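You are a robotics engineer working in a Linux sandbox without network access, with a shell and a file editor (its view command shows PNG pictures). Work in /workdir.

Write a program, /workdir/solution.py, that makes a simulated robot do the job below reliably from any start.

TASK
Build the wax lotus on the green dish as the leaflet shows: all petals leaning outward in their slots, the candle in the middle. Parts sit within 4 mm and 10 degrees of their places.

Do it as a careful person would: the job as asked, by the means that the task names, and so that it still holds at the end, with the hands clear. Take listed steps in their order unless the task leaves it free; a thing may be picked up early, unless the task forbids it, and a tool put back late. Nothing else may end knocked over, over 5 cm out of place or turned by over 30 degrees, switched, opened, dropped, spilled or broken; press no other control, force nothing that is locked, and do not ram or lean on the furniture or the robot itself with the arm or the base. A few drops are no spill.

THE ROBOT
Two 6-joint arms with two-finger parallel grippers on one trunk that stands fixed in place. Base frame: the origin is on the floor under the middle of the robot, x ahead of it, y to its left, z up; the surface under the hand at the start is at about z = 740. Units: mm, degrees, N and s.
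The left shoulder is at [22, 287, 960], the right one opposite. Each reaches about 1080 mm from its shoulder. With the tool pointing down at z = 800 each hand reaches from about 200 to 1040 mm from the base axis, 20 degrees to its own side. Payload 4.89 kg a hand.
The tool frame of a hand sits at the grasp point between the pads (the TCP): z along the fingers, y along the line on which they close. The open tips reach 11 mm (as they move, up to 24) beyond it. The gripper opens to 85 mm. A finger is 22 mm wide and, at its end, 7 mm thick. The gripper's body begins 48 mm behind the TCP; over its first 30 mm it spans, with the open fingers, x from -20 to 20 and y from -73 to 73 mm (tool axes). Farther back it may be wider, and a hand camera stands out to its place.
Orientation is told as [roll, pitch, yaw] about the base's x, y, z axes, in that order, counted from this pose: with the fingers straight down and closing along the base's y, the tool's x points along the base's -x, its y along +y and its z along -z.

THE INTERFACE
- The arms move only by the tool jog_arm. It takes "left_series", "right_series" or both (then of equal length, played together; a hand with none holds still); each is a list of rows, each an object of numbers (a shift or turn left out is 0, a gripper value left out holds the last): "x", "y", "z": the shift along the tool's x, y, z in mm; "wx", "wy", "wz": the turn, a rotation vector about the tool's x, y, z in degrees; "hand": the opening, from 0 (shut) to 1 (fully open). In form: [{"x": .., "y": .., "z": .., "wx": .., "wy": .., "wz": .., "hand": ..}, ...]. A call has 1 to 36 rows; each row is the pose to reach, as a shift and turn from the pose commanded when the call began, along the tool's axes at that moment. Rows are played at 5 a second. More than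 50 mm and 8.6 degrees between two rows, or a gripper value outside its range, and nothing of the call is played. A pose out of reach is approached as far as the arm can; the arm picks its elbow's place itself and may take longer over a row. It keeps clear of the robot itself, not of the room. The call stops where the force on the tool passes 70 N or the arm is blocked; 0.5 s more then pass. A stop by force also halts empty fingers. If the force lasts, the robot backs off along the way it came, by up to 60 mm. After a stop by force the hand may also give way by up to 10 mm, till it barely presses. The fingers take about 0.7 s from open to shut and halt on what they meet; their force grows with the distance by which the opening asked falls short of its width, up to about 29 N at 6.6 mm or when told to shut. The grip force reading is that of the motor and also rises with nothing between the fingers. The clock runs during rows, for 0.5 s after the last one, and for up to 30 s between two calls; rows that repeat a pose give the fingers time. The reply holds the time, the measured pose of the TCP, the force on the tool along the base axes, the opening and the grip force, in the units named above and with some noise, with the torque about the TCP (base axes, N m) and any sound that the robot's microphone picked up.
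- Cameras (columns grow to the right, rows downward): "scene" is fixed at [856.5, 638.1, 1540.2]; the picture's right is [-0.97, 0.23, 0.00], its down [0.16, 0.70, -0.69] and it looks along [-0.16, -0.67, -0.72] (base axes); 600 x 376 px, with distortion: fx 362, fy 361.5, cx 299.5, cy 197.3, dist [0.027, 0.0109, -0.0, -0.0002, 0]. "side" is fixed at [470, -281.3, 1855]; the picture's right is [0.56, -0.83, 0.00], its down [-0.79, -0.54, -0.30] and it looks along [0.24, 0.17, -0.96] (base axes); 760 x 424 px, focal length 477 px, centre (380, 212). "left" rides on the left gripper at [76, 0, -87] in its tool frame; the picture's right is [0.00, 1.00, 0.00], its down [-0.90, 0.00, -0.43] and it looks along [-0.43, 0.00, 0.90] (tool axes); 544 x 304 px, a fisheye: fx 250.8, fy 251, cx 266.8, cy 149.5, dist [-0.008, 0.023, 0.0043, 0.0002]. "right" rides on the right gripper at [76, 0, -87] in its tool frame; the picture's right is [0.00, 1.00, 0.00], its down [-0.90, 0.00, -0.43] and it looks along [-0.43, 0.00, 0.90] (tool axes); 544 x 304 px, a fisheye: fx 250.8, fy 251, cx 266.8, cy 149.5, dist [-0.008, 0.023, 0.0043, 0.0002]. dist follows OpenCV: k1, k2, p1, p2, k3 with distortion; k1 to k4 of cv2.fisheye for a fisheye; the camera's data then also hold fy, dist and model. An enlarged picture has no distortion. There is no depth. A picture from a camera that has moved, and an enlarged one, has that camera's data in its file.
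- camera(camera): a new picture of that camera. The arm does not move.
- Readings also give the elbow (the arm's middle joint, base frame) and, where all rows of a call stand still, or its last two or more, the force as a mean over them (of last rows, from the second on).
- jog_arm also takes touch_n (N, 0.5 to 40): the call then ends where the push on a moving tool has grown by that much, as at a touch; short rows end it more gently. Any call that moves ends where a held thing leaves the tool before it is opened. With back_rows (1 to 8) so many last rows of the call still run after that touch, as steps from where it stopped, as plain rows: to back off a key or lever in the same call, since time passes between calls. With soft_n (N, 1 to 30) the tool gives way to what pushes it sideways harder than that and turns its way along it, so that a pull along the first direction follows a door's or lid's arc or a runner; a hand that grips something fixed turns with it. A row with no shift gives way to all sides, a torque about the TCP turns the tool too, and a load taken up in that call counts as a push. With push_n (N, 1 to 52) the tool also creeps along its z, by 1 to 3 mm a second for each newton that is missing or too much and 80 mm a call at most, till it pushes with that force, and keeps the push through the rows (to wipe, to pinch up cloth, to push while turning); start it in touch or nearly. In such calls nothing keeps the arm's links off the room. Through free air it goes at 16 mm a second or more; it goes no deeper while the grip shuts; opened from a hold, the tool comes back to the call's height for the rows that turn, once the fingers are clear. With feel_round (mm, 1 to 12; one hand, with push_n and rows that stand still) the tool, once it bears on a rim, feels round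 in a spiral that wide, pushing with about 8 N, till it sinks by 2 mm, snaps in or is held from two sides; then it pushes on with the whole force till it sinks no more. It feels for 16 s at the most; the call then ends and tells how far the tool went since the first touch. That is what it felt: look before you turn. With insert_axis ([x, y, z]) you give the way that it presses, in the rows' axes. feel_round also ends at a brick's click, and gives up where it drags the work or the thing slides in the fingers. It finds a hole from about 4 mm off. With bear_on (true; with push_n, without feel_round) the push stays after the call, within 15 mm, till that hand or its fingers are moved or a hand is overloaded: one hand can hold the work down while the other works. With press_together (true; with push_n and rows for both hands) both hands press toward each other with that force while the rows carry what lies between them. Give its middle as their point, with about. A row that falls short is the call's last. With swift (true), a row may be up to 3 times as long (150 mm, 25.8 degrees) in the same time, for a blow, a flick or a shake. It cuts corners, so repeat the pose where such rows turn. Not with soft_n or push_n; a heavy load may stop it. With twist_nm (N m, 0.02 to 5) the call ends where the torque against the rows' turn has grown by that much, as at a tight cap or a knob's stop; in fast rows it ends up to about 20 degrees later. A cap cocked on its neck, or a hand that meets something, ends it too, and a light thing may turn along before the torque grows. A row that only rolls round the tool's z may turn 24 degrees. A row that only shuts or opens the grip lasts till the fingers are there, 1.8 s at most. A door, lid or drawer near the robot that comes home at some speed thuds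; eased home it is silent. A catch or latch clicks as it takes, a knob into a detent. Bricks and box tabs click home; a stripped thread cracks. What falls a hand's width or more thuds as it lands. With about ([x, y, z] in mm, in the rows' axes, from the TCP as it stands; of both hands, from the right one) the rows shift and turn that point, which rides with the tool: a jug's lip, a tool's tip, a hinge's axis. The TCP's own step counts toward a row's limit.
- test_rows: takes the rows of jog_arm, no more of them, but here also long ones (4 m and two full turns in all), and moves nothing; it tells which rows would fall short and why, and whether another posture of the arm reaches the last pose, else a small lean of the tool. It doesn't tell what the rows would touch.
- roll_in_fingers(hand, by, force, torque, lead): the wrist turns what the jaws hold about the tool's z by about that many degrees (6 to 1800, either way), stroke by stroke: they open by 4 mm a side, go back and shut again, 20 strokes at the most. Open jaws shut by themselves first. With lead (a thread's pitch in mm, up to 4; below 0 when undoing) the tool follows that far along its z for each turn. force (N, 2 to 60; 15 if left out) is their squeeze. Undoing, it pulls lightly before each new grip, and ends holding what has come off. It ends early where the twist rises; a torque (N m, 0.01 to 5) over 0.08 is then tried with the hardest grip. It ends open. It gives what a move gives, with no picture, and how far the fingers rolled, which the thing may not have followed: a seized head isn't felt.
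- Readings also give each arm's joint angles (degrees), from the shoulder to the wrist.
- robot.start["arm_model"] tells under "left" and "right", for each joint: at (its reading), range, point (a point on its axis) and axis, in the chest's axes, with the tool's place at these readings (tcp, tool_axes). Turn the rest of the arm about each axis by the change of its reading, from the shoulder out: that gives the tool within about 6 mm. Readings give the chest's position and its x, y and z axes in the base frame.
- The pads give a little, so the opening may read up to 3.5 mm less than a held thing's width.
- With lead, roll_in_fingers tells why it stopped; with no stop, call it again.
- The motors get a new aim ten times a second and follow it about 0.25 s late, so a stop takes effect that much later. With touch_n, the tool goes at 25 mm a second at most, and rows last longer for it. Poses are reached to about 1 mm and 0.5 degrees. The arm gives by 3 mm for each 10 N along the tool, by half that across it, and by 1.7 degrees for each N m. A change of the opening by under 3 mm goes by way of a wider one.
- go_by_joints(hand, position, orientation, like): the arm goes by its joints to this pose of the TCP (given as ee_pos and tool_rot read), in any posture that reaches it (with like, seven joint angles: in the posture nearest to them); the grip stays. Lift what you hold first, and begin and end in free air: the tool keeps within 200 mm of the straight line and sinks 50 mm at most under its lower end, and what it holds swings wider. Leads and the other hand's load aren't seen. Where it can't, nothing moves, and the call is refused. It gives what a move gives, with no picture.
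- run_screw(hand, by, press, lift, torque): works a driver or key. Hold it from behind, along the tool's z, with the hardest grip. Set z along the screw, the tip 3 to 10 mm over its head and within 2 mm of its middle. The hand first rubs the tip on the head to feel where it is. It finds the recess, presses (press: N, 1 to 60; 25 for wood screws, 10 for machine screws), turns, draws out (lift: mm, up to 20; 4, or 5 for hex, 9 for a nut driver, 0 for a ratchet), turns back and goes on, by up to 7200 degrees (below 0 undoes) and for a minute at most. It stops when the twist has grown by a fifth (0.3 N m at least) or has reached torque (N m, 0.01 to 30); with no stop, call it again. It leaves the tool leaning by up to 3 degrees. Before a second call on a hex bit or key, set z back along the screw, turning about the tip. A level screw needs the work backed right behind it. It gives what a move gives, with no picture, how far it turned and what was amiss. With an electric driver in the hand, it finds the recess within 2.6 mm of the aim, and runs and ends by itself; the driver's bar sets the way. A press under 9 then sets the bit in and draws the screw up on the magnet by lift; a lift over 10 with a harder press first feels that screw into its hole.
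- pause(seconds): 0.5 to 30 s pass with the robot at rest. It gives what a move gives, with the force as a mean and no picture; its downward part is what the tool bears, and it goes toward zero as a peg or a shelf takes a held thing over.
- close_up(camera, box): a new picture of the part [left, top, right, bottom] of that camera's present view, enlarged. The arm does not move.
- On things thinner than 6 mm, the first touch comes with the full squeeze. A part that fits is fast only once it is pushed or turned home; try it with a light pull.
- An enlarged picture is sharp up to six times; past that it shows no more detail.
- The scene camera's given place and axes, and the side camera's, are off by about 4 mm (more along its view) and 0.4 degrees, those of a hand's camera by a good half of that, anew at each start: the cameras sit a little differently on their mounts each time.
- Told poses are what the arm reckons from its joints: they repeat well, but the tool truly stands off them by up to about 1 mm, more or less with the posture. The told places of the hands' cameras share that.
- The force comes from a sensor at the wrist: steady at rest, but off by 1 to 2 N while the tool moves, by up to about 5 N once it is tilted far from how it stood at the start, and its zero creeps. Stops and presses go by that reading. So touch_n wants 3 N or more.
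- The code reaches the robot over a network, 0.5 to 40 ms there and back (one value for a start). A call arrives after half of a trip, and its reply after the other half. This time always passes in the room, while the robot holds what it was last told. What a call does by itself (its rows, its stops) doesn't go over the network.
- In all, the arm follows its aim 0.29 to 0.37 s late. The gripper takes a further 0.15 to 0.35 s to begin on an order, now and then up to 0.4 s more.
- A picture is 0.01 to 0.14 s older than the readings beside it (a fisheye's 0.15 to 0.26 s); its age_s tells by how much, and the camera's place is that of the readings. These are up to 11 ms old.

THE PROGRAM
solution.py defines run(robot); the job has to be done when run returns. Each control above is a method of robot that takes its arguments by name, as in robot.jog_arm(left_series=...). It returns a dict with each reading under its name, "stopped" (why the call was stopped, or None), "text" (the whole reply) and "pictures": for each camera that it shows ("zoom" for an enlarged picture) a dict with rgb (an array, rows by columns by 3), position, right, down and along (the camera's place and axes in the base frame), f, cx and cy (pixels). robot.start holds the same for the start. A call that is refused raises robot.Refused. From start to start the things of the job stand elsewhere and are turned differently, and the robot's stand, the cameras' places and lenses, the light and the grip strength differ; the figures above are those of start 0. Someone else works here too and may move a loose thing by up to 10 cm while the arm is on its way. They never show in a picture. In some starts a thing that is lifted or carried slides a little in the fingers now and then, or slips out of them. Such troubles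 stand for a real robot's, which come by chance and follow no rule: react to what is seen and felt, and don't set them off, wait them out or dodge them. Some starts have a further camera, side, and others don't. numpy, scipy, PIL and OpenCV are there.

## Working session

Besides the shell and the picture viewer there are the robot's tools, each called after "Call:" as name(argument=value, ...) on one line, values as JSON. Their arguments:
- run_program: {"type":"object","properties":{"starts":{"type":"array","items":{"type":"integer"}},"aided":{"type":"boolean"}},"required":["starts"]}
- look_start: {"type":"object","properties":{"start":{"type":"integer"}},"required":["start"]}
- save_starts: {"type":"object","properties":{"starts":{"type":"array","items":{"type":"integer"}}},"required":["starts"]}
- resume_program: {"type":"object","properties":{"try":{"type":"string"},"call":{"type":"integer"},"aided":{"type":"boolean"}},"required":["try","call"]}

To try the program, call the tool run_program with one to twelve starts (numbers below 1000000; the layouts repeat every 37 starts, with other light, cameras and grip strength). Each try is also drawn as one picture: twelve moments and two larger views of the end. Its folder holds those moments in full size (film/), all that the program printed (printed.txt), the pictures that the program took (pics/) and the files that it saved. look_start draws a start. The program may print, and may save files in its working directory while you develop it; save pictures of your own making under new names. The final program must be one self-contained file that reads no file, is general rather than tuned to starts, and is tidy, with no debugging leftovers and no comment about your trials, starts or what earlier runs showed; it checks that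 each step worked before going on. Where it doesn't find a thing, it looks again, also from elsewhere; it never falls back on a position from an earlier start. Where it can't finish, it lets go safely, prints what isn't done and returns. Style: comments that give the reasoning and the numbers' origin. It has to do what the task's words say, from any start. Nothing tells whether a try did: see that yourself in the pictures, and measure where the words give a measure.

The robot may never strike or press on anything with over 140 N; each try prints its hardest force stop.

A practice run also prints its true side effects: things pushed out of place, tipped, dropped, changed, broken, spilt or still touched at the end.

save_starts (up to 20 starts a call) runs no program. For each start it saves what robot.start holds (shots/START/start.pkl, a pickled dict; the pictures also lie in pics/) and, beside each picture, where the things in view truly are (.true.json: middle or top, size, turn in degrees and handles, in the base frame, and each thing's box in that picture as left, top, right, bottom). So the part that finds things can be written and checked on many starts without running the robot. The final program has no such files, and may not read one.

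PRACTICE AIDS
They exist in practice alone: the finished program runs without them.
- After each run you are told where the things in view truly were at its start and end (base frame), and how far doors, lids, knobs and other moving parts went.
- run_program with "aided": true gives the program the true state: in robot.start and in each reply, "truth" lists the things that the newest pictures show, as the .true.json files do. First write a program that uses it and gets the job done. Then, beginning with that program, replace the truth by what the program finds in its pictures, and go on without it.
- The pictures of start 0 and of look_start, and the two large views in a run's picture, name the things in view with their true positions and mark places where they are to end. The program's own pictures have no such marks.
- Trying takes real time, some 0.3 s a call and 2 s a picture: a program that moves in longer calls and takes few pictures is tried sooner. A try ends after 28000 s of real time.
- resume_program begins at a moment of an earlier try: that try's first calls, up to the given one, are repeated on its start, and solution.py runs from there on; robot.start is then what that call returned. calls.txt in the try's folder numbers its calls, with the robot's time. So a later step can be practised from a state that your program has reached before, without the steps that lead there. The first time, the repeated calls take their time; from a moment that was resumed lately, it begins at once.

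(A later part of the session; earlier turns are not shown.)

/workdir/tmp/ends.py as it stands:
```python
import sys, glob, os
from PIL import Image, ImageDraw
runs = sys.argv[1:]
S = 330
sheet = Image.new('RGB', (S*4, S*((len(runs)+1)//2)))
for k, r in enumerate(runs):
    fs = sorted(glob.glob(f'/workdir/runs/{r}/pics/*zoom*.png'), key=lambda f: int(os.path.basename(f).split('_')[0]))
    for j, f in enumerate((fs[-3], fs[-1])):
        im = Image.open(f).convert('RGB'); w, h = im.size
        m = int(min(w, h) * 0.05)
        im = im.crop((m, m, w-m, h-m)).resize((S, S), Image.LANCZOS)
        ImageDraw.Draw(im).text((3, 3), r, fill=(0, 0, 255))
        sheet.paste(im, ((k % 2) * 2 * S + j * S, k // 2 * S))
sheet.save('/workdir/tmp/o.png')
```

```bash
cd /workdir; sed -n 1,420p solution.py
```

```text
"""Build the wax lotus on the green dish: 8 red, 6 pink and 5 white petals from the outside in, then the candle.

All is seen through the hand cameras, which are first calibrated on the dish's slots. Parts, racks and leaflet are
found by fitting their shapes to several views. For each part a planner picks a hand, a grasp and a free slot; a part
that cannot go in as it lies is passed to the other hand, laid down anew or pushed into the open first. Over the slot,
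part and dish are measured in one picture; the part is set in by feel and checked once the fingers have left it.
Lengths are in mm, angles in degrees and forces in N.
"""
import copy
import functools
import heapq
import itertools
import math

import cv2
import numpy as np
from scipy.sparse import csr_matrix
from scipy.spatial import ConvexHull, cKDTree
from scipy.spatial.transform import Rotation


class Trouble(Exception):
    """A step did not work out."""


class Lost(Exception):
    """The job cannot be finished."""


# ---------------------------------------------------------------- geometry helpers
UP = np.array([0., 0., 1.])
DOWN = np.diag([-1., 1., -1.])      # the tool's axes at roll = pitch = yaw = 0


def unit(v):
    return np.asarray(v, float) / np.linalg.norm(v)


def cross(a, b):
    return np.array([a[1] * b[2] - a[2] * b[1], a[2] * b[0] - a[0] * b[2], a[0] * b[1] - a[1] * b[0]])


def turn(vector):
    """Rotation matrix of a rotation vector given in degrees."""
    return cv2.Rodrigues(np.radians(np.asarray(vector, float)))[0]


def turn_of(R):
    return Rotation.from_matrix(R).as_rotvec(degrees=True)


def rot_x(a):
    return turn([a, 0, 0])


def rot_y(a):
    return turn([0, a, 0])


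def rot_z(a):
    return turn([0, 0, a])


def angle(a, b):
    return math.degrees(math.acos(max(-1., min(1., float(unit(a) @ unit(b))))))


class Pose:
    """A rigid placement. pose @ pose chains, pose(points) maps points."""

    def __init__(self, R=None, p=(0, 0, 0)):
        self.R = np.eye(3) if R is None else np.asarray(R, float)
        self.p = np.asarray(p, float)

    def __matmul__(self, other):
        return Pose(self.R @ other.R, self.R @ other.p + self.p)

    def __call__(self, points):
        return np.asarray(points, float) @ self.R.T + self.p

    def inv(self):
        return Pose(self.R.T, -self.R.T @ self.p)

    def shifted(self, d):
        return Pose(self.R, self.p + d)

    def backed(self, d):
        """The same pose, d mm back along its own z."""
        return self.shifted(-d * self.R[:, 2])

    def gap(self, other):
        return np.linalg.norm(self.p - other.p), np.linalg.norm(turn_of(self.R.T @ other.R))


# ---------------------------------------------------------------- the arms
# Link lengths as they follow from the joint points in robot.start["arm_model"].
UPPER, FORE, SIDEWAYS, WRIST, TOOL = 425., 392., 134., 100., 242.
ROLL_LIMIT = 171.                   # the last joint stops at 175 degrees
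SPAN = 809.                         # from shoulder to wrist; at 817 mm the elbow is stretched


def tip_reach(width):
    """How far the finger tips stand beyond the TCP: they swing on 57 mm links, from 11 mm to 24 mm."""
    return 11 + 0.935 * (math.sqrt(57.15 ** 2 - (width / 2 - 4.9) ** 2) - 43.)


class Arm:
    """One arm: its kinematics, and moves given in the base frame."""

    def __init__(self, robot, side):
        self.robot, self.side = robot, side
        self.sign = 1 if side == 'right' else -1
        self.base = np.array(robot.start['chest position']) + robot.start['arm_model'][side]['point'][0]
        self.offset = np.zeros(3)                       # added to told places, so that both arms agree on the dish
        self.read(robot.start)
        self.aim = self.pose
        self.opening = 85.

    def read(self, reply):
        get = lambda name: reply[f'{self.side}_{name}']
        R = Rotation.from_euler('xyz', get('tool_rot'), degrees=True).as_matrix() @ DOWN
        self.pose = Pose(R, get('ee_pos') + self.offset)
        self.width, self.force = get('width'), np.array(get('ft_force'))
        self.reply = reply

    def wrist_axes(self, p, z):
        """For a TCP and tool direction: the wrist's centre, the arm plane's normal, the wrist's cross axis."""
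        centre = p - TOOL * z
        d = centre - self.base
        pan = math.atan2(d[1], d[0]) - math.asin(self.sign * SIDEWAYS / max(math.hypot(d[0], d[1]), 2 * SIDEWAYS))
        normal = np.array([-math.sin(pan), math.cos(pan), 0.])
        return centre, normal, unit(cross(z, normal))

    def roll(self, pose):
        """The last joint's angle, counted about the tool's z."""
        axis = self.wrist_axes(pose.p, pose.R[:, 2])[2]
        return math.degrees(math.atan2(axis @ pose.R[:, 1], -axis @ pose.R[:, 0]))

    def pose_of(self, p, z, roll):
        x = -self.wrist_axes(p, z)[2]
        return Pose(np.c_[x, cross(z, x), z] @ rot_z(roll), p)

    def joints(self, pose):
        """Elbow, two wrist points and wrist centre for a pose, or None where the arm cannot stand so."""
        z = pose.R[:, 2]
        centre, normal, axis = self.wrist_axes(pose.p, z)
        ahead = cross(normal, UP)
        wrist = centre - WRIST * axis
        r, h = (wrist - self.base) @ ahead, wrist[2] - self.base[2]
        span = math.hypot(r, h)
        # Stay off the stretched elbow, the folded elbow, the lined-up wrist and the roll's stop.
        if not 260 < span < SPAN or abs(z @ normal) > 0.88 or abs(self.roll(pose)) > ROLL_LIMIT:
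            return None
        lift = math.atan2(h, r) + math.acos((span ** 2 + UPPER ** 2 - FORE ** 2) / (2 * span * UPPER))
        elbow = self.base + UPPER * (math.cos(lift) * ahead + math.sin(lift) * UP) + 7 * self.sign * normal
        return elbow, wrist - 127 * self.sign * normal, wrist, centre

    def eased(self, pose, about=None):
        """The pose, leaning outward (about the TCP, or a point) as far as it takes to reach it: a degree gains 4 mm."""
        pivot = Pose(p=pose.p if about is None else about)
        for _ in range(5):
            centre, normal, axis = self.wrist_axes(pose.p, pose.R[:, 2])
            way = centre - WRIST * axis - self.base
            excess = np.linalg.norm(way - (way @ normal) * normal) - (SPAN - 0.3)
            if excess < 0.2:
                break
            pose = pivot @ Pose(turn(-normal * min(excess / 4, 6))) @ pivot.inv() @ pose
        return pose

    def line(self, a, b, step=45., spin=8.):
        """Poses from a to b: the TCP goes straight and the roll never passes its stop."""
        roll_a, roll_b = self.roll(a), self.roll(b)
        gap, turned = a.gap(b)
        n = max(1, math.ceil(gap / step), math.ceil(max(turned, abs(roll_b - roll_a) * 0.8) / spin))
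        while n < 400:
            poses = [a] + [self.pose_of(a.p + (b.p - a.p) * t, unit(a.R[:, 2] * (1 - t) + b.R[:, 2] * t),
                                        roll_a + (roll_b - roll_a) * t) for t in np.arange(1, n) / n] + [b]
            poses = [self.eased(pose) for pose in poses]
            if max(u.gap(v)[1] for u, v in zip(poses, poses[1:])) <= spin + 0.3:
                return poses[1:]
            n = math.ceil(n * 1.15)
        raise Trouble('the wrist would have to flip')

    def play(self, poses, opening=None, **options):
        """Play poses as rows. Returns why it stopped, or None."""
        if opening is not None:
            self.opening = opening
        while poses:
            rows = []
            for pose in poses[:36]:
                step = self.aim.inv() @ pose
                spin = turn_of(step.R)
                if np.linalg.norm(spin) > 165:      # a rotation vector flips at 180 degrees
                    break
                rows.append(dict(zip(('x', 'y', 'z', 'wx', 'wy', 'wz'), map(float, np.r_[step.p, spin]))))
                if opening is not None:
                    rows[-1]['hand'] = min(1., opening / 85.)
            reply = self.robot.jog_arm(**{self.side + '_series': rows}, **options)
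            self.read(reply)
            self.aim, poses = poses[len(rows) - 1], poses[len(rows):]
            off, turned = self.aim.gap(self.pose)
            if reply['stopped'] or off > 12 or turned > 5:
                self.aim = self.pose
                return reply['stopped'] or 'fell short'
        # Rows count from the robot's own aim, which creeps from call to call; at rest the reading tells it.
        self.aim = self.pose
        return None

    def move(self, *goals, opening=None, step=45., spin=8., rest=2, **options):
        poses = [self.aim]
        for goal in goals:
            if max(goal.gap(poses[-1])) > 0.01 or goal is goals[-1]:
                poses += self.line(poses[-1], goal, step, spin)
        return self.play(poses[1:] + poses[-1:] * rest, opening, **options)

    def grip(self, opening):
        self.play([self.aim] * 3, opening)


@functools.lru_cache(maxsize=None)
def hand_boxes(opening, shut=None):
    """Boxes around the gripper in its tool frame, measured in pictures: their middles and half sizes.

    With shut, they hold all that the fingers sweep between the two widths. The first eight are the fingers."""
    shut = opening if shut is None else shut
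    h, g, t, u = opening / 2, shut / 2, tip_reach(shut), tip_reach(opening)
    fingers = [(11, g, h + 7, u - 38, t),                       # pad
               (8, g + 6, h + 13.5, u - 38, t - 4),             # the bar behind it
               (13.5, g + 1, h + 17, u - 50, t - 31),
               (13.5, g + 4, h + 30, u - 56, t - 40),           # knuckle
               (19.5, min(g + 1, max(12, g - 12)), h + 36 - h / 9, u - 62, t - 46),       # links
               (19.5, 0, 58 + h / 3, -95, t - 60)]
    boxes = [(-x, x, *sorted((side * y0, side * y1)), z0, z1) for x, y0, y1, z0, z1 in fingers for side in (1, -1)]
    boxes += [(-32, 32, -44, 44, -100, -62), (-42, 42, -42, 42, -190, -95),     # body and flange
              (40, 102, -24, 24, -128, -78), (-85, -35, -25, 25, -130, -80)]    # camera, and the box opposite
    boxes = np.array(boxes, float).reshape(-1, 3, 2)
    return boxes.mean(2), np.ptp(boxes, axis=2) / 2


def box_gap(points, middles, halves):
    """The least distance from points to boxes; below zero for a point inside one."""
    if not len(points):
        return 99.
    d = abs(points.T - middles[:, :, None]) - halves[:, :, None]
    return float((np.linalg.norm(np.maximum(d, 0), axis=1) + np.minimum(d.max(1), 0)).min())


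@functools.lru_cache(maxsize=None)
def hand_balls(opening):
    """Balls (x, y, z, radius) around all of the gripper but its fingers."""
    h, t = opening / 2, tip_reach(opening)
    links = [(0, side * y, z, r) for side in (1, -1)
             for y, z, r in ((h + 8, t - 62, 22), (h + 23 - h / 9, t - 60, 22), (38 + h / 3, -72, 27))]
    body = [(0, 0, -95, 48), (0, 0, -135, 48), (0, 0, -185, 48), (80, 0, -102, 33), (-60, 0, -105, 36)]
    return np.array(links + body)


def arm_balls(arm, pose, opening):
    """Balls around the arm and the gripper's body, or None where the arm cannot stand so."""
    joints = arm.joints(pose)
    if joints is None:
        return None
    elbow, end, wrist, centre = joints
    hand = hand_balls(round(opening))
    # The wrist's housings are 80 mm thick and stand out by 58 mm; the elbow's is 120 mm thick.
    links = [(*(elbow + (end - elbow) * t), 72 if t == 0 else 48) for t in (0, .2, .4, .6, .8)]
    links += [(*end, 60), (*(end + wrist) / 2, 48), (*wrist, 60), (*(wrist + centre) / 2, 48), (*centre, 60)]
    return np.r_[np.c_[pose(hand[:, :3]), hand[:, 3]], links]


def ball_gap(a, b):
    return (np.linalg.norm(a[:, None, :3] - b[:, :3], axis=2) - a[:, 3:] - b[:, 3]).min()


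# ---------------------------------------------------------------- pictures
TABLE = 740.
# The hand camera in the tool frame: its axes are the picture's right, its down and the line of view.
CAMERA = Pose(np.array([[0, 1., 0], [-0.9023, 0, -0.4311], [-0.4311, 0, 0.9023]]).T, [76., 0, -87.])


def ramp(x, low, high):
    """0 at low, 1 at high."""
    return np.clip((x - low) / (high - low), 0, 1)


def blur(image, sigma):
    return cv2.GaussianBlur(image, (0, 0), sigma)


class View:
    """An enlarged (hence undistorted) picture with the place that it was taken from.

    Colours are taken relative to the table's, which takes out exposure and colour cast.
    screens are the things that may stand in the way, each as a pose and the boxes around it."""

    def __init__(self, picture, table, tool, mount, screens):
        self.picture, self.table, self.screens = picture, table, screens
        # The place told with a picture stands up to 2 mm off the told tool pose, and it is the tool that must fit.
        self.told = tool @ CAMERA
        self.pose = self.mounted = self.told @ mount
        self.f, self.centre = picture['f'], np.array([picture['cx'], picture['cy']])
        self.size = np.array(picture['rgb'].shape[1::-1])
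        self.maps, self.depths, self.flower = {}, None, []

    def colours(self, sigma=0.7):
        if sigma not in self.maps:
            self.maps[sigma] = blur(self.picture['rgb'].astype(np.float32), sigma) / np.float32(self.table)
        return self.maps[sigma]

    def share(self, kind):
        """Per pixel, from 0 to 1: how much it looks like this material (red and blue are logs of R/G and B/G)."""
        if kind not in self.maps:
            r, bright, b = cv2.split(np.log(self.colours(1.2 if kind == 'bluish' else 0.7) + 0.03))
            red, blue = r - bright, b - bright
            tests = {'red': lambda: (ramp(red, 0.36, 0.52), ramp(blue, -0.2, -0.05)),
                     'pink': lambda: (ramp(red, 0.08, 0.2), ramp(red, 0.6, 0.48), ramp(blue, -0.1, -0.02)),
                     'green': lambda: (ramp(red, -0.06, -0.16), ramp(blue, 0.15, 0.05)),
                     'wood': lambda: (ramp(red, 0.05, 0.13), ramp(blue, -0.07, -0.17), ramp(red + blue / 3, 0, 0.05)),
                     'candle': lambda: (ramp(blue, -0.15, -0.35), ramp(red, -0.05, 0), ramp(red + blue / 3, 0.05, 0)),
                     'bluish': lambda: (ramp(self.pallor(red, blue, bright), 0.012, 0.036), ramp(red, -0.07, -0.03),
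                                        ramp(red, 0.12, 0.07), ramp(bright, -0.65, -0.45)),
                     # Lit from the side, white wax has the table's colour; it then stands out on all else only.
                     'pale': lambda: (np.maximum(self.share('bluish'), 0.6), ramp(red, -0.08, -0.04),
                                      ramp(red, 0.2, 0.13), ramp(blue, -0.24, -0.16), ramp(bright, -1.3, -0.9)),
                     'white': lambda: (np.maximum(self.share('bluish'), self.pale_on_flower()),),
                     'lit': lambda: (np.maximum(self.share('white'), self.pale_in_shade(bright)),)}
            self.maps[kind] = np.minimum.reduce(tests[kind]())
        return self.maps[kind]

    def pale_on_flower(self):
        """What is pale 4 mm or more inside the flower's outline cannot be the table."""
        if not self.flower:
            return np.float32(0)
        outline = np.uint8(np.any([thing.mask(self, 0) for thing in self.flower], 0))
        size = 2 * round(4 * self.scale(self.flower[0].middle)) + 1
        return cv2.erode(outline, np.ones((size, size))) * ramp(self.share('pale'), 0, 0.6)

    def pale_in_shade(self, bright):
        """A white petal that leans is still lighter than its own shadow, and too narrow to hold a 50 mm disc."""
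        size = 2 * round(25 * self.scale(self.lift(self.centre, TABLE)) * 136 / self.size[0]) + 1
        small = cv2.resize(bright, (136, 136), interpolation=cv2.INTER_AREA)
        shade = cv2.morphologyEx(small, cv2.MORPH_OPEN, cv2.getStructuringElement(cv2.MORPH_ELLIPSE, (size, size)))
        return ramp(bright - cv2.resize(shade, tuple(self.size)), 0.08, 0.2) * ramp(self.share('pale'), 0, 0.6)

    def pallor(self, red, blue, bright):
        """White wax and paper are 0.045 bluer than the table next to them, whose own tint drifts as much."""
        small = [cv2.resize(image, (68, 68), interpolation=cv2.INTER_AREA) for image in (red, blue, bright)]
        grey = (abs(small[0]) < 0.06) & (abs(small[1]) < 0.07) & (small[2] > -0.5)
        sigma, plain = min(12, 4 * self.scale(self.lift(self.centre, TABLE)) + 1), grey
        for _ in range(4):
            tint = blur(plain * small[1], sigma) / (blur(np.float32(plain), sigma) + 0.02)
            plain = grey & (abs(small[1] - tint + 0.008) < 0.018)
        return blue - cv2.resize(tint, tuple(self.size))

    def project(self, points):
        local = (points - self.pose.p) @ self.pose.R
        return local[..., :2] / np.maximum(local[..., 2:], 1.) * self.f + self.centre

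    def rays(self, pixels):
        flat = (np.asarray(pixels, float) - self.centre) / self.f
        return np.concatenate([flat, np.ones_like(flat[..., :1])], -1) @ self.pose.R.T

    def lift(self, pixels, height):
        """Where the rays of these pixels meet a level plane."""
        rays = self.rays(pixels)
        return self.pose.p + rays * (height - self.pose.p[2]) / np.minimum(rays[..., 2:], -0.01)

    def meet(self, pixels):
        """Where the rays of these pixels meet a part that lies on the table or on the things behind it."""
        depths = (self.lift(pixels, TABLE + 15) - self.pose.p) @ self.pose.R[:, 2]
        if self.depths is not None:
            depths = np.minimum(depths, self.depths[tuple(np.int32(pixels / self.cell).T)] - 4)
        return self.pose.p + self.rays(pixels) * depths[:, None]

    def scale(self, point):
        """Pixels per mm at a point. One beside or behind the camera counts as in the picture's corner."""
        way = point - self.pose.p
        return self.f / max(way @ self.pose.R[:, 2], 0.6 * np.linalg.norm(way), 1.)

    def holds(self, pixels, margin=2):
        return ((pixels >= margin) & (pixels < self.size - 1 - margin)).all(-1)

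    def behind(self, things):
        """From now on these things hide what lies behind them; their nearest point counts in each 3 mm cell."""
        points = np.concatenate([thing.cloud for thing in things] + [np.zeros((0, 3))])
        points = points[self.holds(self.project(points))]
        self.flower = [thing for thing in things if (thing.slot is not None or thing.kind == 'green')
                       and self.holds(self.project(thing.cloud)).any()]
        self.maps = {key: image for key, image in self.maps.items() if key not in ('white', 'lit')}
        depths = (points - self.pose.p) @ self.pose.R[:, 2]
        self.cell = 3 * self.f / max(80., np.median(np.r_[depths, 200]))
        self.depths = np.full(np.int32(self.size / self.cell) + 1, np.inf)
        np.minimum.at(self.depths, tuple(np.int32(self.project(points) / self.cell).T), depths)
        return self

    def shows(self, points, margin=2):
        """Which points are in the picture and not behind a screen or a thing."""
        pixels = self.project(points)
        seen = self.holds(pixels, margin)
        if self.depths is not None:
            nearest = self.depths[tuple(np.int32(pixels[seen] / self.cell).T)]
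            seen[seen] = (points[seen] - self.pose.p) @ self.pose.R[:, 2] < nearest + 3
        for pose, (middles, halves) in self.screens:
            back = pose.inv()
            eye = back(self.pose.p)
            ways = np.float32(1 / (back(points[seen]) - eye + 1e-6)).T
            outside = (abs(eye - middles) > halves).any(1)      # leaves out the camera's own box
            mid = np.float32(middles - eye)[outside, :, None] * ways
            half = np.float32(halves)[outside, :, None] * abs(ways)
            enter, leave = (mid - half).max(1), (mid + half).min(1)
            seen[seen] = ~((enter < leave) & (leave > 0) & (enter < 0.99)).any(0)
        return seen

    def sample(self, image, pixels):
        return cv2.remap(image, np.ascontiguousarray(pixels, np.float32), None, cv2.INTER_LINEAR,
                         borderMode=cv2.BORDER_REPLICATE)


def viewpoint(point, yaw, slant, distance, above=8.):
    """The tool pose whose camera sees a point from this far, slant degrees off the vertical.
```

Call:
run_program(starts=[34,35,36,44,45,47,49,52])

```text
start 34: the program ran to its end; ended at 1462 s after 751 calls; force stops 0; side effects: none; picture: runs/027_start34/film.png
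truly, at the start (base frame, mm): large red petal middle [700.0, 437.0, 742.0], turned 16.0 degrees; large red petal middle [550.0, 150.0, 777.0], turned -90.0 degrees; large red petal middle [597.0, 432.0, 742.0], turned 54.0 degrees; large red petal middle [348.0, 50.0, 742.0], turned 90.0 degrees; large red petal middle [672.0, 94.0, 742.0], turned 115.0 degrees; large red petal middle [791.0, 333.0, 742.0], turned 74.0 degrees; large red petal middle [740.0, 225.0, 777.0], turned -90.0 degrees; large red petal middle [914.0, 245.0, 742.0], turned -84.0 degrees; medium pink petal middle [442.0, -130.0, 742.0], turned 96.0 degrees; medium pink petal middle [893.0, -360.0, 742.0], turned 172.0 degrees; medium pink petal middle [573.0, -152.0, 749.0], turned -32.0 degrees; medium pink petal middle [637.0, -428.0, 742.0], turned -35.0 degrees; medium pink petal middle [461.0, -201.0, 744.0], turned 1.0 degrees; medium pink petal middle [368.0, -284.0, 742.0], turned -7.0 degrees; small white petal middle [685.0, -127.0, 743.0], turned 75.0 degrees; small white petal middle [741.0, 72.0, 743.0], turned 66.0 degrees
truly, at the end (base frame, mm): large red petal middle [633.0, 33.0, 779.0], turned -23.0 degrees; large red petal middle [568.0, 33.0, 779.0], turned 22.0 degrees; large red petal middle [522.0, -77.0, 779.0], turned 112.0 degrees; large red petal middle [568.0, -124.0, 779.0], turned 157.0 degrees; large red petal middle [679.0, -12.0, 779.0], turned -68.0 degrees; large red petal middle [633.0, -124.0, 779.0], turned -158.0 degrees; large red petal middle [522.0, -13.0, 779.0], turned 67.0 degrees; large red petal middle [679.0, -77.0, 779.0], turned -113.0 degrees; medium pink petal middle [550.0, -16.0, 795.0], turned 60.0 degrees; medium pink petal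 middle [550.0, -75.0, 795.0], turned 120.0 degrees; medium pink petal middle [651.0, -16.0, 795.0], turned -60.0 degrees; medium pink petal middle [600.0, 13.0, 795.0], turned 0.0 degrees; medium pink petal middle [651.0, -74.0, 795.0], turned -120.0 degrees; medium pink petal middle [601.0, -104.0, 795.0], turned 180.0 degrees; small white petal middle [610.0, -15.0, 803.0], turned -18.0 degrees; small white petal middle [633.0, -45.0, 803.0], turned -90.0 degrees
found {'red': 8, 'pink': 6, 'white': 5, 'candle': 1}
laying a pink part down elsewhere
laying a white part down elsewhere
red part 1 is in place
red part 2 is in place
red part 3 is in place
red part 4 is in place
red part 5 is in place
red part 6 is in place
red part 7 is in place
laying a red part down elsewhere
red part 8 is in place
pink part 9 is in place
pink part 10 is in place
pink part 11 is in place
pink part 12 is in place
pink part 13 is in place
laying a pink part down elsewhere
pink part 14 is in place
white part 15 is in place
white part 16 is in place
white part 17 is in place
white part 18 is in place
laying a white part down elsewhere
white part 19 is in place
candle part 20 is in place
the lotus is built

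start 35: the program ran to its end; ended at 1634 s after 842 calls; force stops 0; side effects: none; picture: runs/027_start35/film.png
truly, at the start (base frame, mm): large red petal middle [698.0, 462.0, 742.0], turned 112.0 degrees; large red petal middle [538.0, 12.0, 742.0], turned 95.0 degrees; large red petal middle [595.0, 367.0, 743.0], turned 132.0 degrees; large red petal middle [625.0, 150.0, 742.0], turned 80.0 degrees; large red petal middle [503.0, 123.0, 742.0], turned 0.0 degrees; large red petal middle [911.0, 296.0, 742.0], turned 151.0 degrees; large red petal middle [750.0, 135.0, 742.0], turned -79.0 degrees; large red petal middle [908.0, 402.0, 742.0], turned -99.0 degrees; medium pink petal middle [973.0, -292.0, 742.0], turned -44.0 degrees; medium pink petal middle [619.0, -366.0, 749.0], turned -128.0 degrees; medium pink petal middle [905.0, -261.0, 742.0], turned -83.0 degrees; medium pink petal middle [829.0, 62.0, 742.0], turned -176.0 degrees; medium pink petal middle [624.0, -254.0, 755.0], turned -170.0 degrees; medium pink petal middle [564.0, -111.0, 742.0], turned 50.0 degrees; small white petal middle [732.0, -116.0, 743.0], turned 35.0 degrees; small white petal middle [573.0, -273.0, 751.0], turned -105.0 degrees
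truly, at the end (base frame, mm): large red petal middle [622.0, 37.0, 779.0], turned 67.0 degrees; large red petal middle [668.0, 83.0, 779.0], turned 22.0 degrees; large red petal middle [733.0, 83.0, 779.0], turned -23.0 degrees; large red petal middle [779.0, -28.0, 779.0], turned -113.0 degrees; large red petal middle [622.0, -28.0, 779.0], turned 112.0 degrees; large red petal middle [733.0, -74.0, 779.0], turned -158.0 degrees; large red petal middle [779.0, 37.0, 779.0], turned -68.0 degrees; large red petal middle [668.0, -74.0, 779.0], turned 157.0 degrees; medium pink petal middle [751.0, -24.0, 795.0], turned -120.0 degrees; medium pink petal middle [650.0, -25.0, 795.0], turned 120.0 degrees; medium pink petal middle [700.0, 63.0, 795.0], turned 0.0 degrees; medium pink petal middle [751.0, 34.0, 795.0], turned -60.0 degrees; medium pink petal middle [700.0, -54.0, 795.0], turned 180.0 degrees; medium pink petal middle [650.0, 34.0, 795.0], turned 60.0 degrees; small white petal middle [733.0, 5.0, 803.0], turned -90.0 degrees; small white petal middle [675.0, 24.0, 803.0], turned 54.0 degrees
found {'red': 8, 'pink': 6, 'white': 5, 'candle': 1}
laying a white part down elsewhere
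red part 1 is in place
red part 2 is in place
red part 3 is in place
red part 4 is in place
red part 5 is in place
trouble: the red part has left the fingers
red part 6 is in place
red part 7 is in place
laying a red part down elsewhere
red part 8 is in place
pink part 9 is in place
pink part 10 is in place
pink part 11 is in place
pink part 12 is in place
pink part 13 is in place
pink part 14 is in place
white part 15 is in place
white part 16 is in place
white part 17 is in place
white part 18 is in place
pushing a white part into the open
trouble: the white part is out of reach
laying a white part down elsewhere
white part 19 is in place
candle part 20 is in place
the lotus is built

start 36: the program ran to its end; ended at 1486 s after 749 calls; force stops 0; side effects: none; picture: runs/027_start36/film.png
truly, at the start (base frame, mm): large red petal middle [590.0, 178.0, 743.0], turned -167.0 degrees; large red petal middle [529.0, -65.0, 742.0], turned -54.0 degrees; large red petal middle [672.0, 348.0, 742.0], turned 94.0 degrees; large red petal middle [612.0, 88.0, 743.0], turned 30.0 degrees; large red petal middle [1005.0, 197.0, 742.0], turned -114.0 degrees; large red petal middle [843.0, 80.0, 753.0], turned 97.0 degrees; large red petal middle [778.0, 391.0, 742.0], turned -32.0 degrees; large red petal middle [832.0, -1.0, 742.0], turned 51.0 degrees; medium pink petal middle [846.0, -604.0, 742.0], turned -154.0 degrees; medium pink petal middle [570.0, -192.0, 742.0], turned -43.0 degrees; medium pink petal middle [437.0, -381.0, 742.0], turned 113.0 degrees; medium pink petal middle [591.0, -427.0, 748.0], turned -91.0 degrees; medium pink petal middle [933.0, -385.0, 742.0], turned 128.0 degrees; medium pink petal middle [700.0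, -289.0, 748.0], turned 174.0 degrees; small white petal middle [685.0, -521.0, 743.0], turned 105.0 degrees; small white petal middle [881.0, -474.0, 743.0], turned 105.0 degrees
truly, at the end (base frame, mm): large red petal middle [733.0, -17.0, 779.0], turned -23.0 degrees; large red petal middle [668.0, -17.0, 779.0], turned 22.0 degrees; large red petal middle [779.0, -128.0, 779.0], turned -113.0 degrees; large red petal middle [668.0, -173.0, 779.0], turned 157.0 degrees; large red petal middle [622.0, -62.0, 779.0], turned 67.0 degrees; large red petal middle [733.0, -174.0, 779.0], turned -158.0 degrees; large red petal middle [622.0, -128.0, 779.0], turned 112.0 degrees; large red petal middle [779.0, -63.0, 779.0], turned -68.0 degrees; medium pink petal middle [751.0, -125.0, 795.0], turned -120.0 degrees; medium pink petal middle [701.0, -154.0, 795.0], turned 180.0 degrees; medium pink petal middle [650.0, -124.0, 795.0], turned 120.0 degrees; medium pink petal middle [650.0, -66.0, 795.0], turned 60.0 degrees; medium pink petal middle [701.0, -37.0, 795.0], turned 0.0 degrees; medium pink petal middle [751.0, -66.0, 795.0], turned -60.0 degrees; small white petal middle [675.0, -76.0, 803.0], turned 54.0 degrees; small white petal middle [710.0, -126.0, 803.0], turned -162.0 degrees
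found {'red': 8, 'pink': 6, 'white': 5, 'candle': 1}
red part 1 is in place
red part 2 is in place
laying a white part down elsewhere
red part 3 is in place
red part 4 is in place
red part 5 is in place
red part 6 is in place
red part 7 is in place
red part 8 is in place
pink part 9 is in place
pink part 10 is in place
pink part 11 is in place
pink part 12 is in place
pink part 13 is in place
pink part 14 is in place
white part 15 is in place
white part 16 is in place
white part 17 is in place
pushing a white part into the open
white part 18 is in place
laying a white part down elsewhere
trouble: the grasp on the white part failed
white part 19 is in place
candle part 20 is in place
the lotus is built

start 44: the program ran to its end; ended at 1532 s after 774 calls; force stops 0; side effects: none; picture: runs/027_start44/film.png
truly, at the start (base frame, mm): large red petal middle [919.0, -13.0, 742.0], turned -94.0 degrees; large red petal middle [700.0, 200.0, 777.0], turned -90.0 degrees; large red petal middle [786.0, 398.0, 748.0], turned 164.0 degrees; large red petal middle [517.0, 243.0, 742.0], turned 48.0 degrees; large red petal middle [540.0, 110.0, 742.0], turned 50.0 degrees; large red petal middle [707.0, 358.0, 748.0], turned 170.0 degrees; large red petal middle [695.0, 132.0, 742.0], turned -86.0 degrees; large red petal middle [974.0, 391.0, 742.0], turned -51.0 degrees; medium pink petal middle [572.0, -204.0, 742.0], turned -69.0 degrees; medium pink petal middle [658.0, -280.0, 759.0], turned -94.0 degrees; medium pink petal middle [523.0, -359.0, 742.0], turned 160.0 degrees; medium pink petal middle [825.0, 133.0, 742.0], turned -86.0 degrees; medium pink petal middle [695.0, -459.0, 742.0], turned -138.0 degrees; medium pink petal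 middle [594.0, -26.0, 742.0], turned -13.0 degrees; small white petal middle [972.0, -322.0, 743.0], turned -23.0 degrees; small white petal middle [911.0, -263.0, 743.0], turned -10.0 degrees
truly, at the end (base frame, mm): large red petal middle [672.0, -27.0, 779.0], turned 112.0 degrees; large red petal middle [783.0, -73.0, 779.0], turned -158.0 degrees; large red petal middle [718.0, 83.0, 779.0], turned 22.0 degrees; large red petal middle [718.0, -73.0, 779.0], turned 157.0 degrees; large red petal middle [829.0, 37.0, 779.0], turned -68.0 degrees; large red petal middle [672.0, 37.0, 779.0], turned 67.0 degrees; large red petal middle [783.0, 83.0, 779.0], turned -23.0 degrees; large red petal middle [829.0, -27.0, 779.0], turned -113.0 degrees; medium pink petal middle [751.0, -54.0, 795.0], turned 180.0 degrees; medium pink petal middle [801.0, -25.0, 795.0], turned -120.0 degrees; medium pink petal middle [750.0, 63.0, 795.0], turned 0.0 degrees; medium pink petal middle [801.0, 34.0, 795.0], turned -60.0 degrees; medium pink petal middle [700.0, -24.0, 795.0], turned 120.0 degrees; medium pink petal middle [700.0, 34.0, 795.0], turned 60.0 degrees; small white petal middle [761.0, 35.0, 803.0], turned -18.0 degrees; small white petal middle [761.0, -26.0, 803.0], turned -162.0 degrees
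found {'red': 8, 'pink': 6, 'white': 5, 'candle': 1}
red part 1 is in place
laying a pink part down elsewhere
red part 2 is in place
red part 3 is in place
red part 4 is in place
red part 5 is in place
red part 6 is in place
red part 7 is in place
red part 8 is in place
pink part 9 is in place
pink part 10 is in place
pink part 11 is in place
pink part 12 is in place
pink part 13 is in place
trouble: the pink part has left the fingers
pink part 14 is in place
white part 15 is in place
white part 16 is in place
white part 17 is in place
white part 18 is in place
laying a white part down elsewhere
white part 19 is in place
candle part 20 is in place
the lotus is built

start 45: the program ran to its end; ended at 1507 s after 757 calls; force stops 0; side effects: none; picture: runs/027_start45/film.png
truly, at the start (base frame, mm): large red petal middle [683.0, 355.0, 742.0], turned 18.0 degrees; large red petal middle [502.0, 50.0, 742.0], turned 152.0 degrees; large red petal middle [686.0, 65.0, 743.0], turned -87.0 degrees; large red petal middle [841.0, -19.0, 742.0], turned 26.0 degrees; large red petal middle [865.0, 118.0, 743.0], turned 0.0 degrees; large red petal middle [914.0, 329.0, 742.0], turned 100.0 degrees; large red petal middle [1004.0, 195.0, 742.0], turned -90.0 degrees; large red petal middle [561.0, -132.0, 742.0], turned -146.0 degrees; medium pink petal middle [676.0, -225.0, 742.0], turned -80.0 degrees; medium pink petal middle [722.0, -449.0, 744.0], turned -60.0 degrees; medium pink petal middle [706.0, -316.0, 748.0], turned 64.0 degrees; medium pink petal middle [603.0, -303.0, 750.0], turned -89.0 degrees; medium pink petal middle [540.0, -214.0, 742.0], turned 9.0 degrees; medium pink petal middle [998.0, -418.0, 742.0], turned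 -153.0 degrees; small white petal middle [776.0, -558.0, 743.0], turned -122.0 degrees; small white petal middle [547.0, 0.0, 743.0], turned 66.0 degrees
truly, at the end (base frame, mm): large red petal middle [668.0, -173.0, 779.0], turned 157.0 degrees; large red petal middle [733.0, -173.0, 779.0], turned -158.0 degrees; large red petal middle [668.0, -17.0, 779.0], turned 22.0 degrees; large red petal middle [622.0, -127.0, 779.0], turned 112.0 degrees; large red petal middle [622.0, -62.0, 779.0], turned 67.0 degrees; large red petal middle [779.0, -127.0, 779.0], turned -113.0 degrees; large red petal middle [733.0, -16.0, 779.0], turned -23.0 degrees; large red petal middle [779.0, -63.0, 779.0], turned -68.0 degrees; medium pink petal middle [700.0, -154.0, 795.0], turned 180.0 degrees; medium pink petal middle [751.0, -124.0, 795.0], turned -120.0 degrees; medium pink petal middle [650.0, -66.0, 795.0], turned 60.0 degrees; medium pink petal middle [650.0, -124.0, 795.0], turned 120.0 degrees; medium pink petal middle [751.0, -66.0, 795.0], turned -60.0 degrees; medium pink petal middle [701.0, -36.0, 795.0], turned 0.0 degrees; small white petal middle [710.0, -64.0, 803.0], turned -18.0 degrees; small white petal middle [675.0, -76.0, 803.0], turned 54.0 degrees
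found {'red': 8, 'pink': 6, 'white': 5, 'candle': 1}
laying a pink part down elsewhere
red part 1 is in place
red part 2 is in place
red part 3 is in place
red part 4 is in place
red part 5 is in place
red part 6 is in place
red part 7 is in place
laying a red part down elsewhere
red part 8 is in place
pink part 9 is in place
pink part 10 is in place
pink part 11 is in place
pink part 12 is in place
laying a pink part down elsewhere
pink part 13 is in place
laying a pink part down elsewhere
pink part 14 is in place
white part 15 is in place
white part 16 is in place
white part 17 is in place
white part 18 is in place
white part 19 is in place
candle part 20 is in place
the lotus is built

start 47: the program ran to its end; ended at 1733 s after 846 calls; force stops 0; side effects: none; picture: runs/027_start47/film.png
truly, at the start (base frame, mm): large red petal middle [633.0, 268.0, 743.0], turned -1.0 degrees; large red petal middle [576.0, 111.0, 742.0], turned 90.0 degrees; large red petal middle [795.0, 350.0, 777.0], turned -90.0 degrees; large red petal middle [686.0, 372.0, 748.0], turned -159.0 degrees; large red petal middle [795.0, 200.0, 777.0], turned -90.0 degrees; large red petal middle [884.0, 97.0, 742.0], turned 113.0 degrees; large red petal middle [970.0, 306.0, 742.0], turned 13.0 degrees; large red petal middle [806.0, 483.0, 742.0], turned -50.0 degrees; medium pink petal middle [677.0, -169.0, 755.0], turned 0.0 degrees; medium pink petal middle [613.0, -86.0, 742.0], turned -128.0 degrees; medium pink petal middle [500.0, -314.0, 742.0], turned 103.0 degrees; medium pink petal middle [784.0, -233.0, 744.0], turned 172.0 degrees; medium pink petal middle [759.0, -297.0, 750.0], turned 100.0 degrees; medium pink petal middle [613.0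, -361.0, 742.0], turned 3.0 degrees; small white petal middle [627.0, 65.0, 743.0], turned 17.0 degrees; small white petal middle [931.0, -337.0, 743.0], turned 128.0 degrees
truly, at the end (base frame, mm): large red petal middle [783.0, -73.0, 779.0], turned -158.0 degrees; large red petal middle [718.0, -74.0, 779.0], turned 157.0 degrees; large red petal middle [672.0, -27.0, 779.0], turned 112.0 degrees; large red petal middle [672.0, 37.0, 779.0], turned 67.0 degrees; large red petal middle [718.0, 83.0, 779.0], turned 22.0 degrees; large red petal middle [829.0, 37.0, 779.0], turned -68.0 degrees; large red petal middle [829.0, -28.0, 779.0], turned -113.0 degrees; large red petal middle [783.0, 83.0, 779.0], turned -23.0 degrees; medium pink petal middle [700.0, -24.0, 795.0], turned 120.0 degrees; medium pink petal middle [751.0, -54.0, 795.0], turned 180.0 degrees; medium pink petal middle [750.0, 63.0, 795.0], turned 0.0 degrees; medium pink petal middle [801.0, -24.0, 795.0], turned -120.0 degrees; medium pink petal middle [801.0, 34.0, 795.0], turned -60.0 degrees; medium pink petal middle [700.0, 34.0, 795.0], turned 60.0 degrees; small white petal middle [725.0, 24.0, 803.0], turned 54.0 degrees; small white petal middle [725.0, -14.0, 803.0], turned 126.0 degrees
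found {'red': 8, 'pink': 6, 'white': 5, 'candle': 1}
laying a white part down elsewhere
laying a white part down elsewhere
red part 1 is in place
laying a pink part down elsewhere
red part 2 is in place
red part 3 is in place
red part 4 is in place
red part 5 is in place
red part 6 is in place
red part 7 is in place
red part 8 is in place
pink part 9 is in place
pink part 10 is in place
trouble: the grasp on the pink part failed
trouble: the grasp on the pink part failed
pink part 11 is in place
pink part 12 is in place
laying a pink part down elsewhere
pink part 13 is in place
laying a pink part down elsewhere
pink part 14 is in place
white part 15 is in place
white part 16 is in place
white part 17 is in place
white part 18 is in place
white part 19 is in place
candle part 20 is in place
the lotus is built

start 49: the program ran to its end; ended at 1460 s after 744 calls; force stops 0; side effects: none; picture: runs/027_start49/film.png
truly, at the start (base frame, mm): large red petal middle [648.0, 14.0, 742.0], turned -28.0 degrees; large red petal middle [836.0, 440.0, 742.0], turned 42.0 degrees; large red petal middle [656.0, 384.0, 742.0], turned 69.0 degrees; large red petal middle [613.0, 125.0, 742.0], turned 95.0 degrees; large red petal middle [750.0, 131.0, 749.0], turned 22.0 degrees; large red petal middle [947.0, 324.0, 748.0], turned 141.0 degrees; large red petal middle [604.0, 245.0, 742.0], turned 122.0 degrees; large red petal middle [931.0, 97.0, 748.0], turned 1.0 degrees; medium pink petal middle [760.0, -285.0, 756.0], turned -62.0 degrees; medium pink petal middle [640.0, -128.0, 742.0], turned 156.0 degrees; medium pink petal middle [591.0, -394.0, 742.0], turned 93.0 degrees; medium pink petal middle [842.0, -450.0, 742.0], turned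 -26.0 degrees; medium pink petal middle [817.0, -256.0, 748.0], turned 71.0 degrees; medium pink petal middle [1093.0, -428.0, 742.0], turned -101.0 degrees; small white petal middle [1007.0, -344.0, 743.0], turned -144.0 degrees; small white petal middle [960.0, -450.0, 743.0], turned 175.0 degrees
truly, at the end (base frame, mm): large red petal middle [833.0, 33.0, 779.0], turned -23.0 degrees; large red petal middle [879.0, -12.0, 779.0], turned -68.0 degrees; large red petal middle [768.0, 33.0, 779.0], turned 22.0 degrees; large red petal middle [833.0, -123.0, 779.0], turned -158.0 degrees; large red petal middle [722.0, -12.0, 779.0], turned 67.0 degrees; large red petal middle [879.0, -78.0, 779.0], turned -113.0 degrees; large red petal middle [768.0, -123.0, 779.0], turned 157.0 degrees; large red petal middle [722.0, -77.0, 779.0], turned 112.0 degrees; medium pink petal middle [800.0, -104.0, 795.0], turned 180.0 degrees; medium pink petal middle [851.0, -16.0, 795.0], turned -60.0 degrees; medium pink petal middle [801.0, 14.0, 795.0], turned 0.0 degrees; medium pink petal middle [851.0, -74.0, 795.0], turned -120.0 degrees; medium pink petal middle [750.0, -74.0, 795.0], turned 120.0 degrees; medium pink petal middle [750.0, -15.0, 795.0], turned 60.0 degrees; small white petal middle [833.0, -45.0, 803.0], turned -90.0 degrees; small white petal middle [776.0, -64.0, 803.0], turned 126.0 degrees
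found {'red': 8, 'pink': 6, 'white': 5, 'candle': 1}
laying a white part down elsewhere
red part 1 is in place
laying a white part down elsewhere
red part 2 is in place
red part 3 is in place
red part 4 is in place
red part 5 is in place
red part 6 is in place
red part 7 is in place
laying a red part down elsewhere
red part 8 is in place
pink part 9 is in place
pink part 10 is in place
pink part 11 is in place
pink part 12 is in place
pink part 13 is in place
laying a pink part down elsewhere
pushing a pink part into the open
pink part 14 is in place
white part 15 is in place
white part 16 is in place
white part 17 is in place
white part 18 is in place
laying a white part down elsewhere
white part 19 is in place
candle part 20 is in place
the lotus is built

start 52: the program ran to its end; ended at 1610 s after 824 calls; force stops 0; side effects: none; picture: runs/027_start52/film.png
truly, at the start (base frame, mm): large red petal middle [557.0, 40.0, 742.0], turned 102.0 degrees; large red petal middle [970.0, 294.0, 742.0], turned 172.0 degrees; large red petal middle [788.0, 346.0, 749.0], turned 173.0 degrees; large red petal middle [652.0, 446.0, 742.0], turned 102.0 degrees; large red petal middle [716.0, 180.0, 754.0], turned -8.0 degrees; large red petal middle [832.0, 101.0, 742.0], turned 141.0 degrees; large red petal middle [846.0, 464.0, 742.0], turned 25.0 degrees; large red petal middle [527.0, 141.0, 742.0], turned -28.0 degrees; medium pink petal middle [848.0, 32.0, 742.0], turned -16.0 degrees; medium pink petal middle [476.0, -278.0, 742.0], turned 91.0 degrees; medium pink petal middle [555.0, -53.0, 742.0], turned -118.0 degrees; medium pink petal middle [726.0, -289.0, 748.0], turned 5.0 degrees; medium pink petal middle [915.0,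 -253.0, 742.0], turned -96.0 degrees; medium pink petal middle [909.0, -341.0, 742.0], turned 73.0 degrees; small white petal middle [752.0, -210.0, 743.0], turned 153.0 degrees; small white petal middle [786.0, -424.0, 743.0], turned -124.0 degrees
truly, at the end (base frame, mm): large red petal middle [779.0, 38.0, 779.0], turned -68.0 degrees; large red petal middle [779.0, -28.0, 779.0], turned -113.0 degrees; large red petal middle [733.0, -73.0, 779.0], turned -158.0 degrees; large red petal middle [622.0, 37.0, 779.0], turned 67.0 degrees; large red petal middle [622.0, -28.0, 779.0], turned 112.0 degrees; large red petal middle [668.0, 83.0, 779.0], turned 22.0 degrees; large red petal middle [668.0, -73.0, 779.0], turned 157.0 degrees; large red petal middle [733.0, 83.0, 779.0], turned -23.0 degrees; medium pink petal middle [751.0, 34.0, 795.0], turned -60.0 degrees; medium pink petal middle [701.0, 63.0, 795.0], turned 0.0 degrees; medium pink petal middle [650.0, 34.0, 795.0], turned 60.0 degrees; medium pink petal middle [700.0, -54.0, 795.0], turned 180.0 degrees; medium pink petal middle [751.0, -25.0, 795.0], turned -120.0 degrees; medium pink petal middle [650.0, -25.0, 795.0], turned 120.0 degrees; small white petal middle [675.0, 23.0, 803.0], turned 54.0 degrees; small white petal middle [710.0, -26.0, 803.0], turned -162.0 degrees
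found {'red': 8, 'pink': 6, 'white': 5, 'candle': 1}
red part 1 is in place
red part 2 is in place
red part 3 is in place
trouble: the red part has left the fingers
red part 4 is in place
red part 5 is in place
trouble: the red part has left the fingers
red part 6 is in place
red part 7 is in place
laying a red part down elsewhere
red part 8 is in place
pink part 9 is in place
pink part 10 is in place
pink part 11 is in place
pink part 12 is in place
pink part 13 is in place
trouble: the pink part has left the fingers
pink part 14 is in place
white part 15 is in place
white part 16 is in place
white part 17 is in place
white part 18 is in place
white part 19 is in place
candle part 20 is in place
the lotus is built
```

```bash
cd /workdir; python tmp/ends.py 027_start34 027_start35 027_start36 027_start44 027_start45 027_start47 027_start49 027_start52; ls runs/027_start34; grep -h -i -E "stopped|heard" runs/027_start*/calls.txt | cut -c1-200 | head -20
```

```text
calls.txt
film
film.png
pics
printed.txt
solution.py
```

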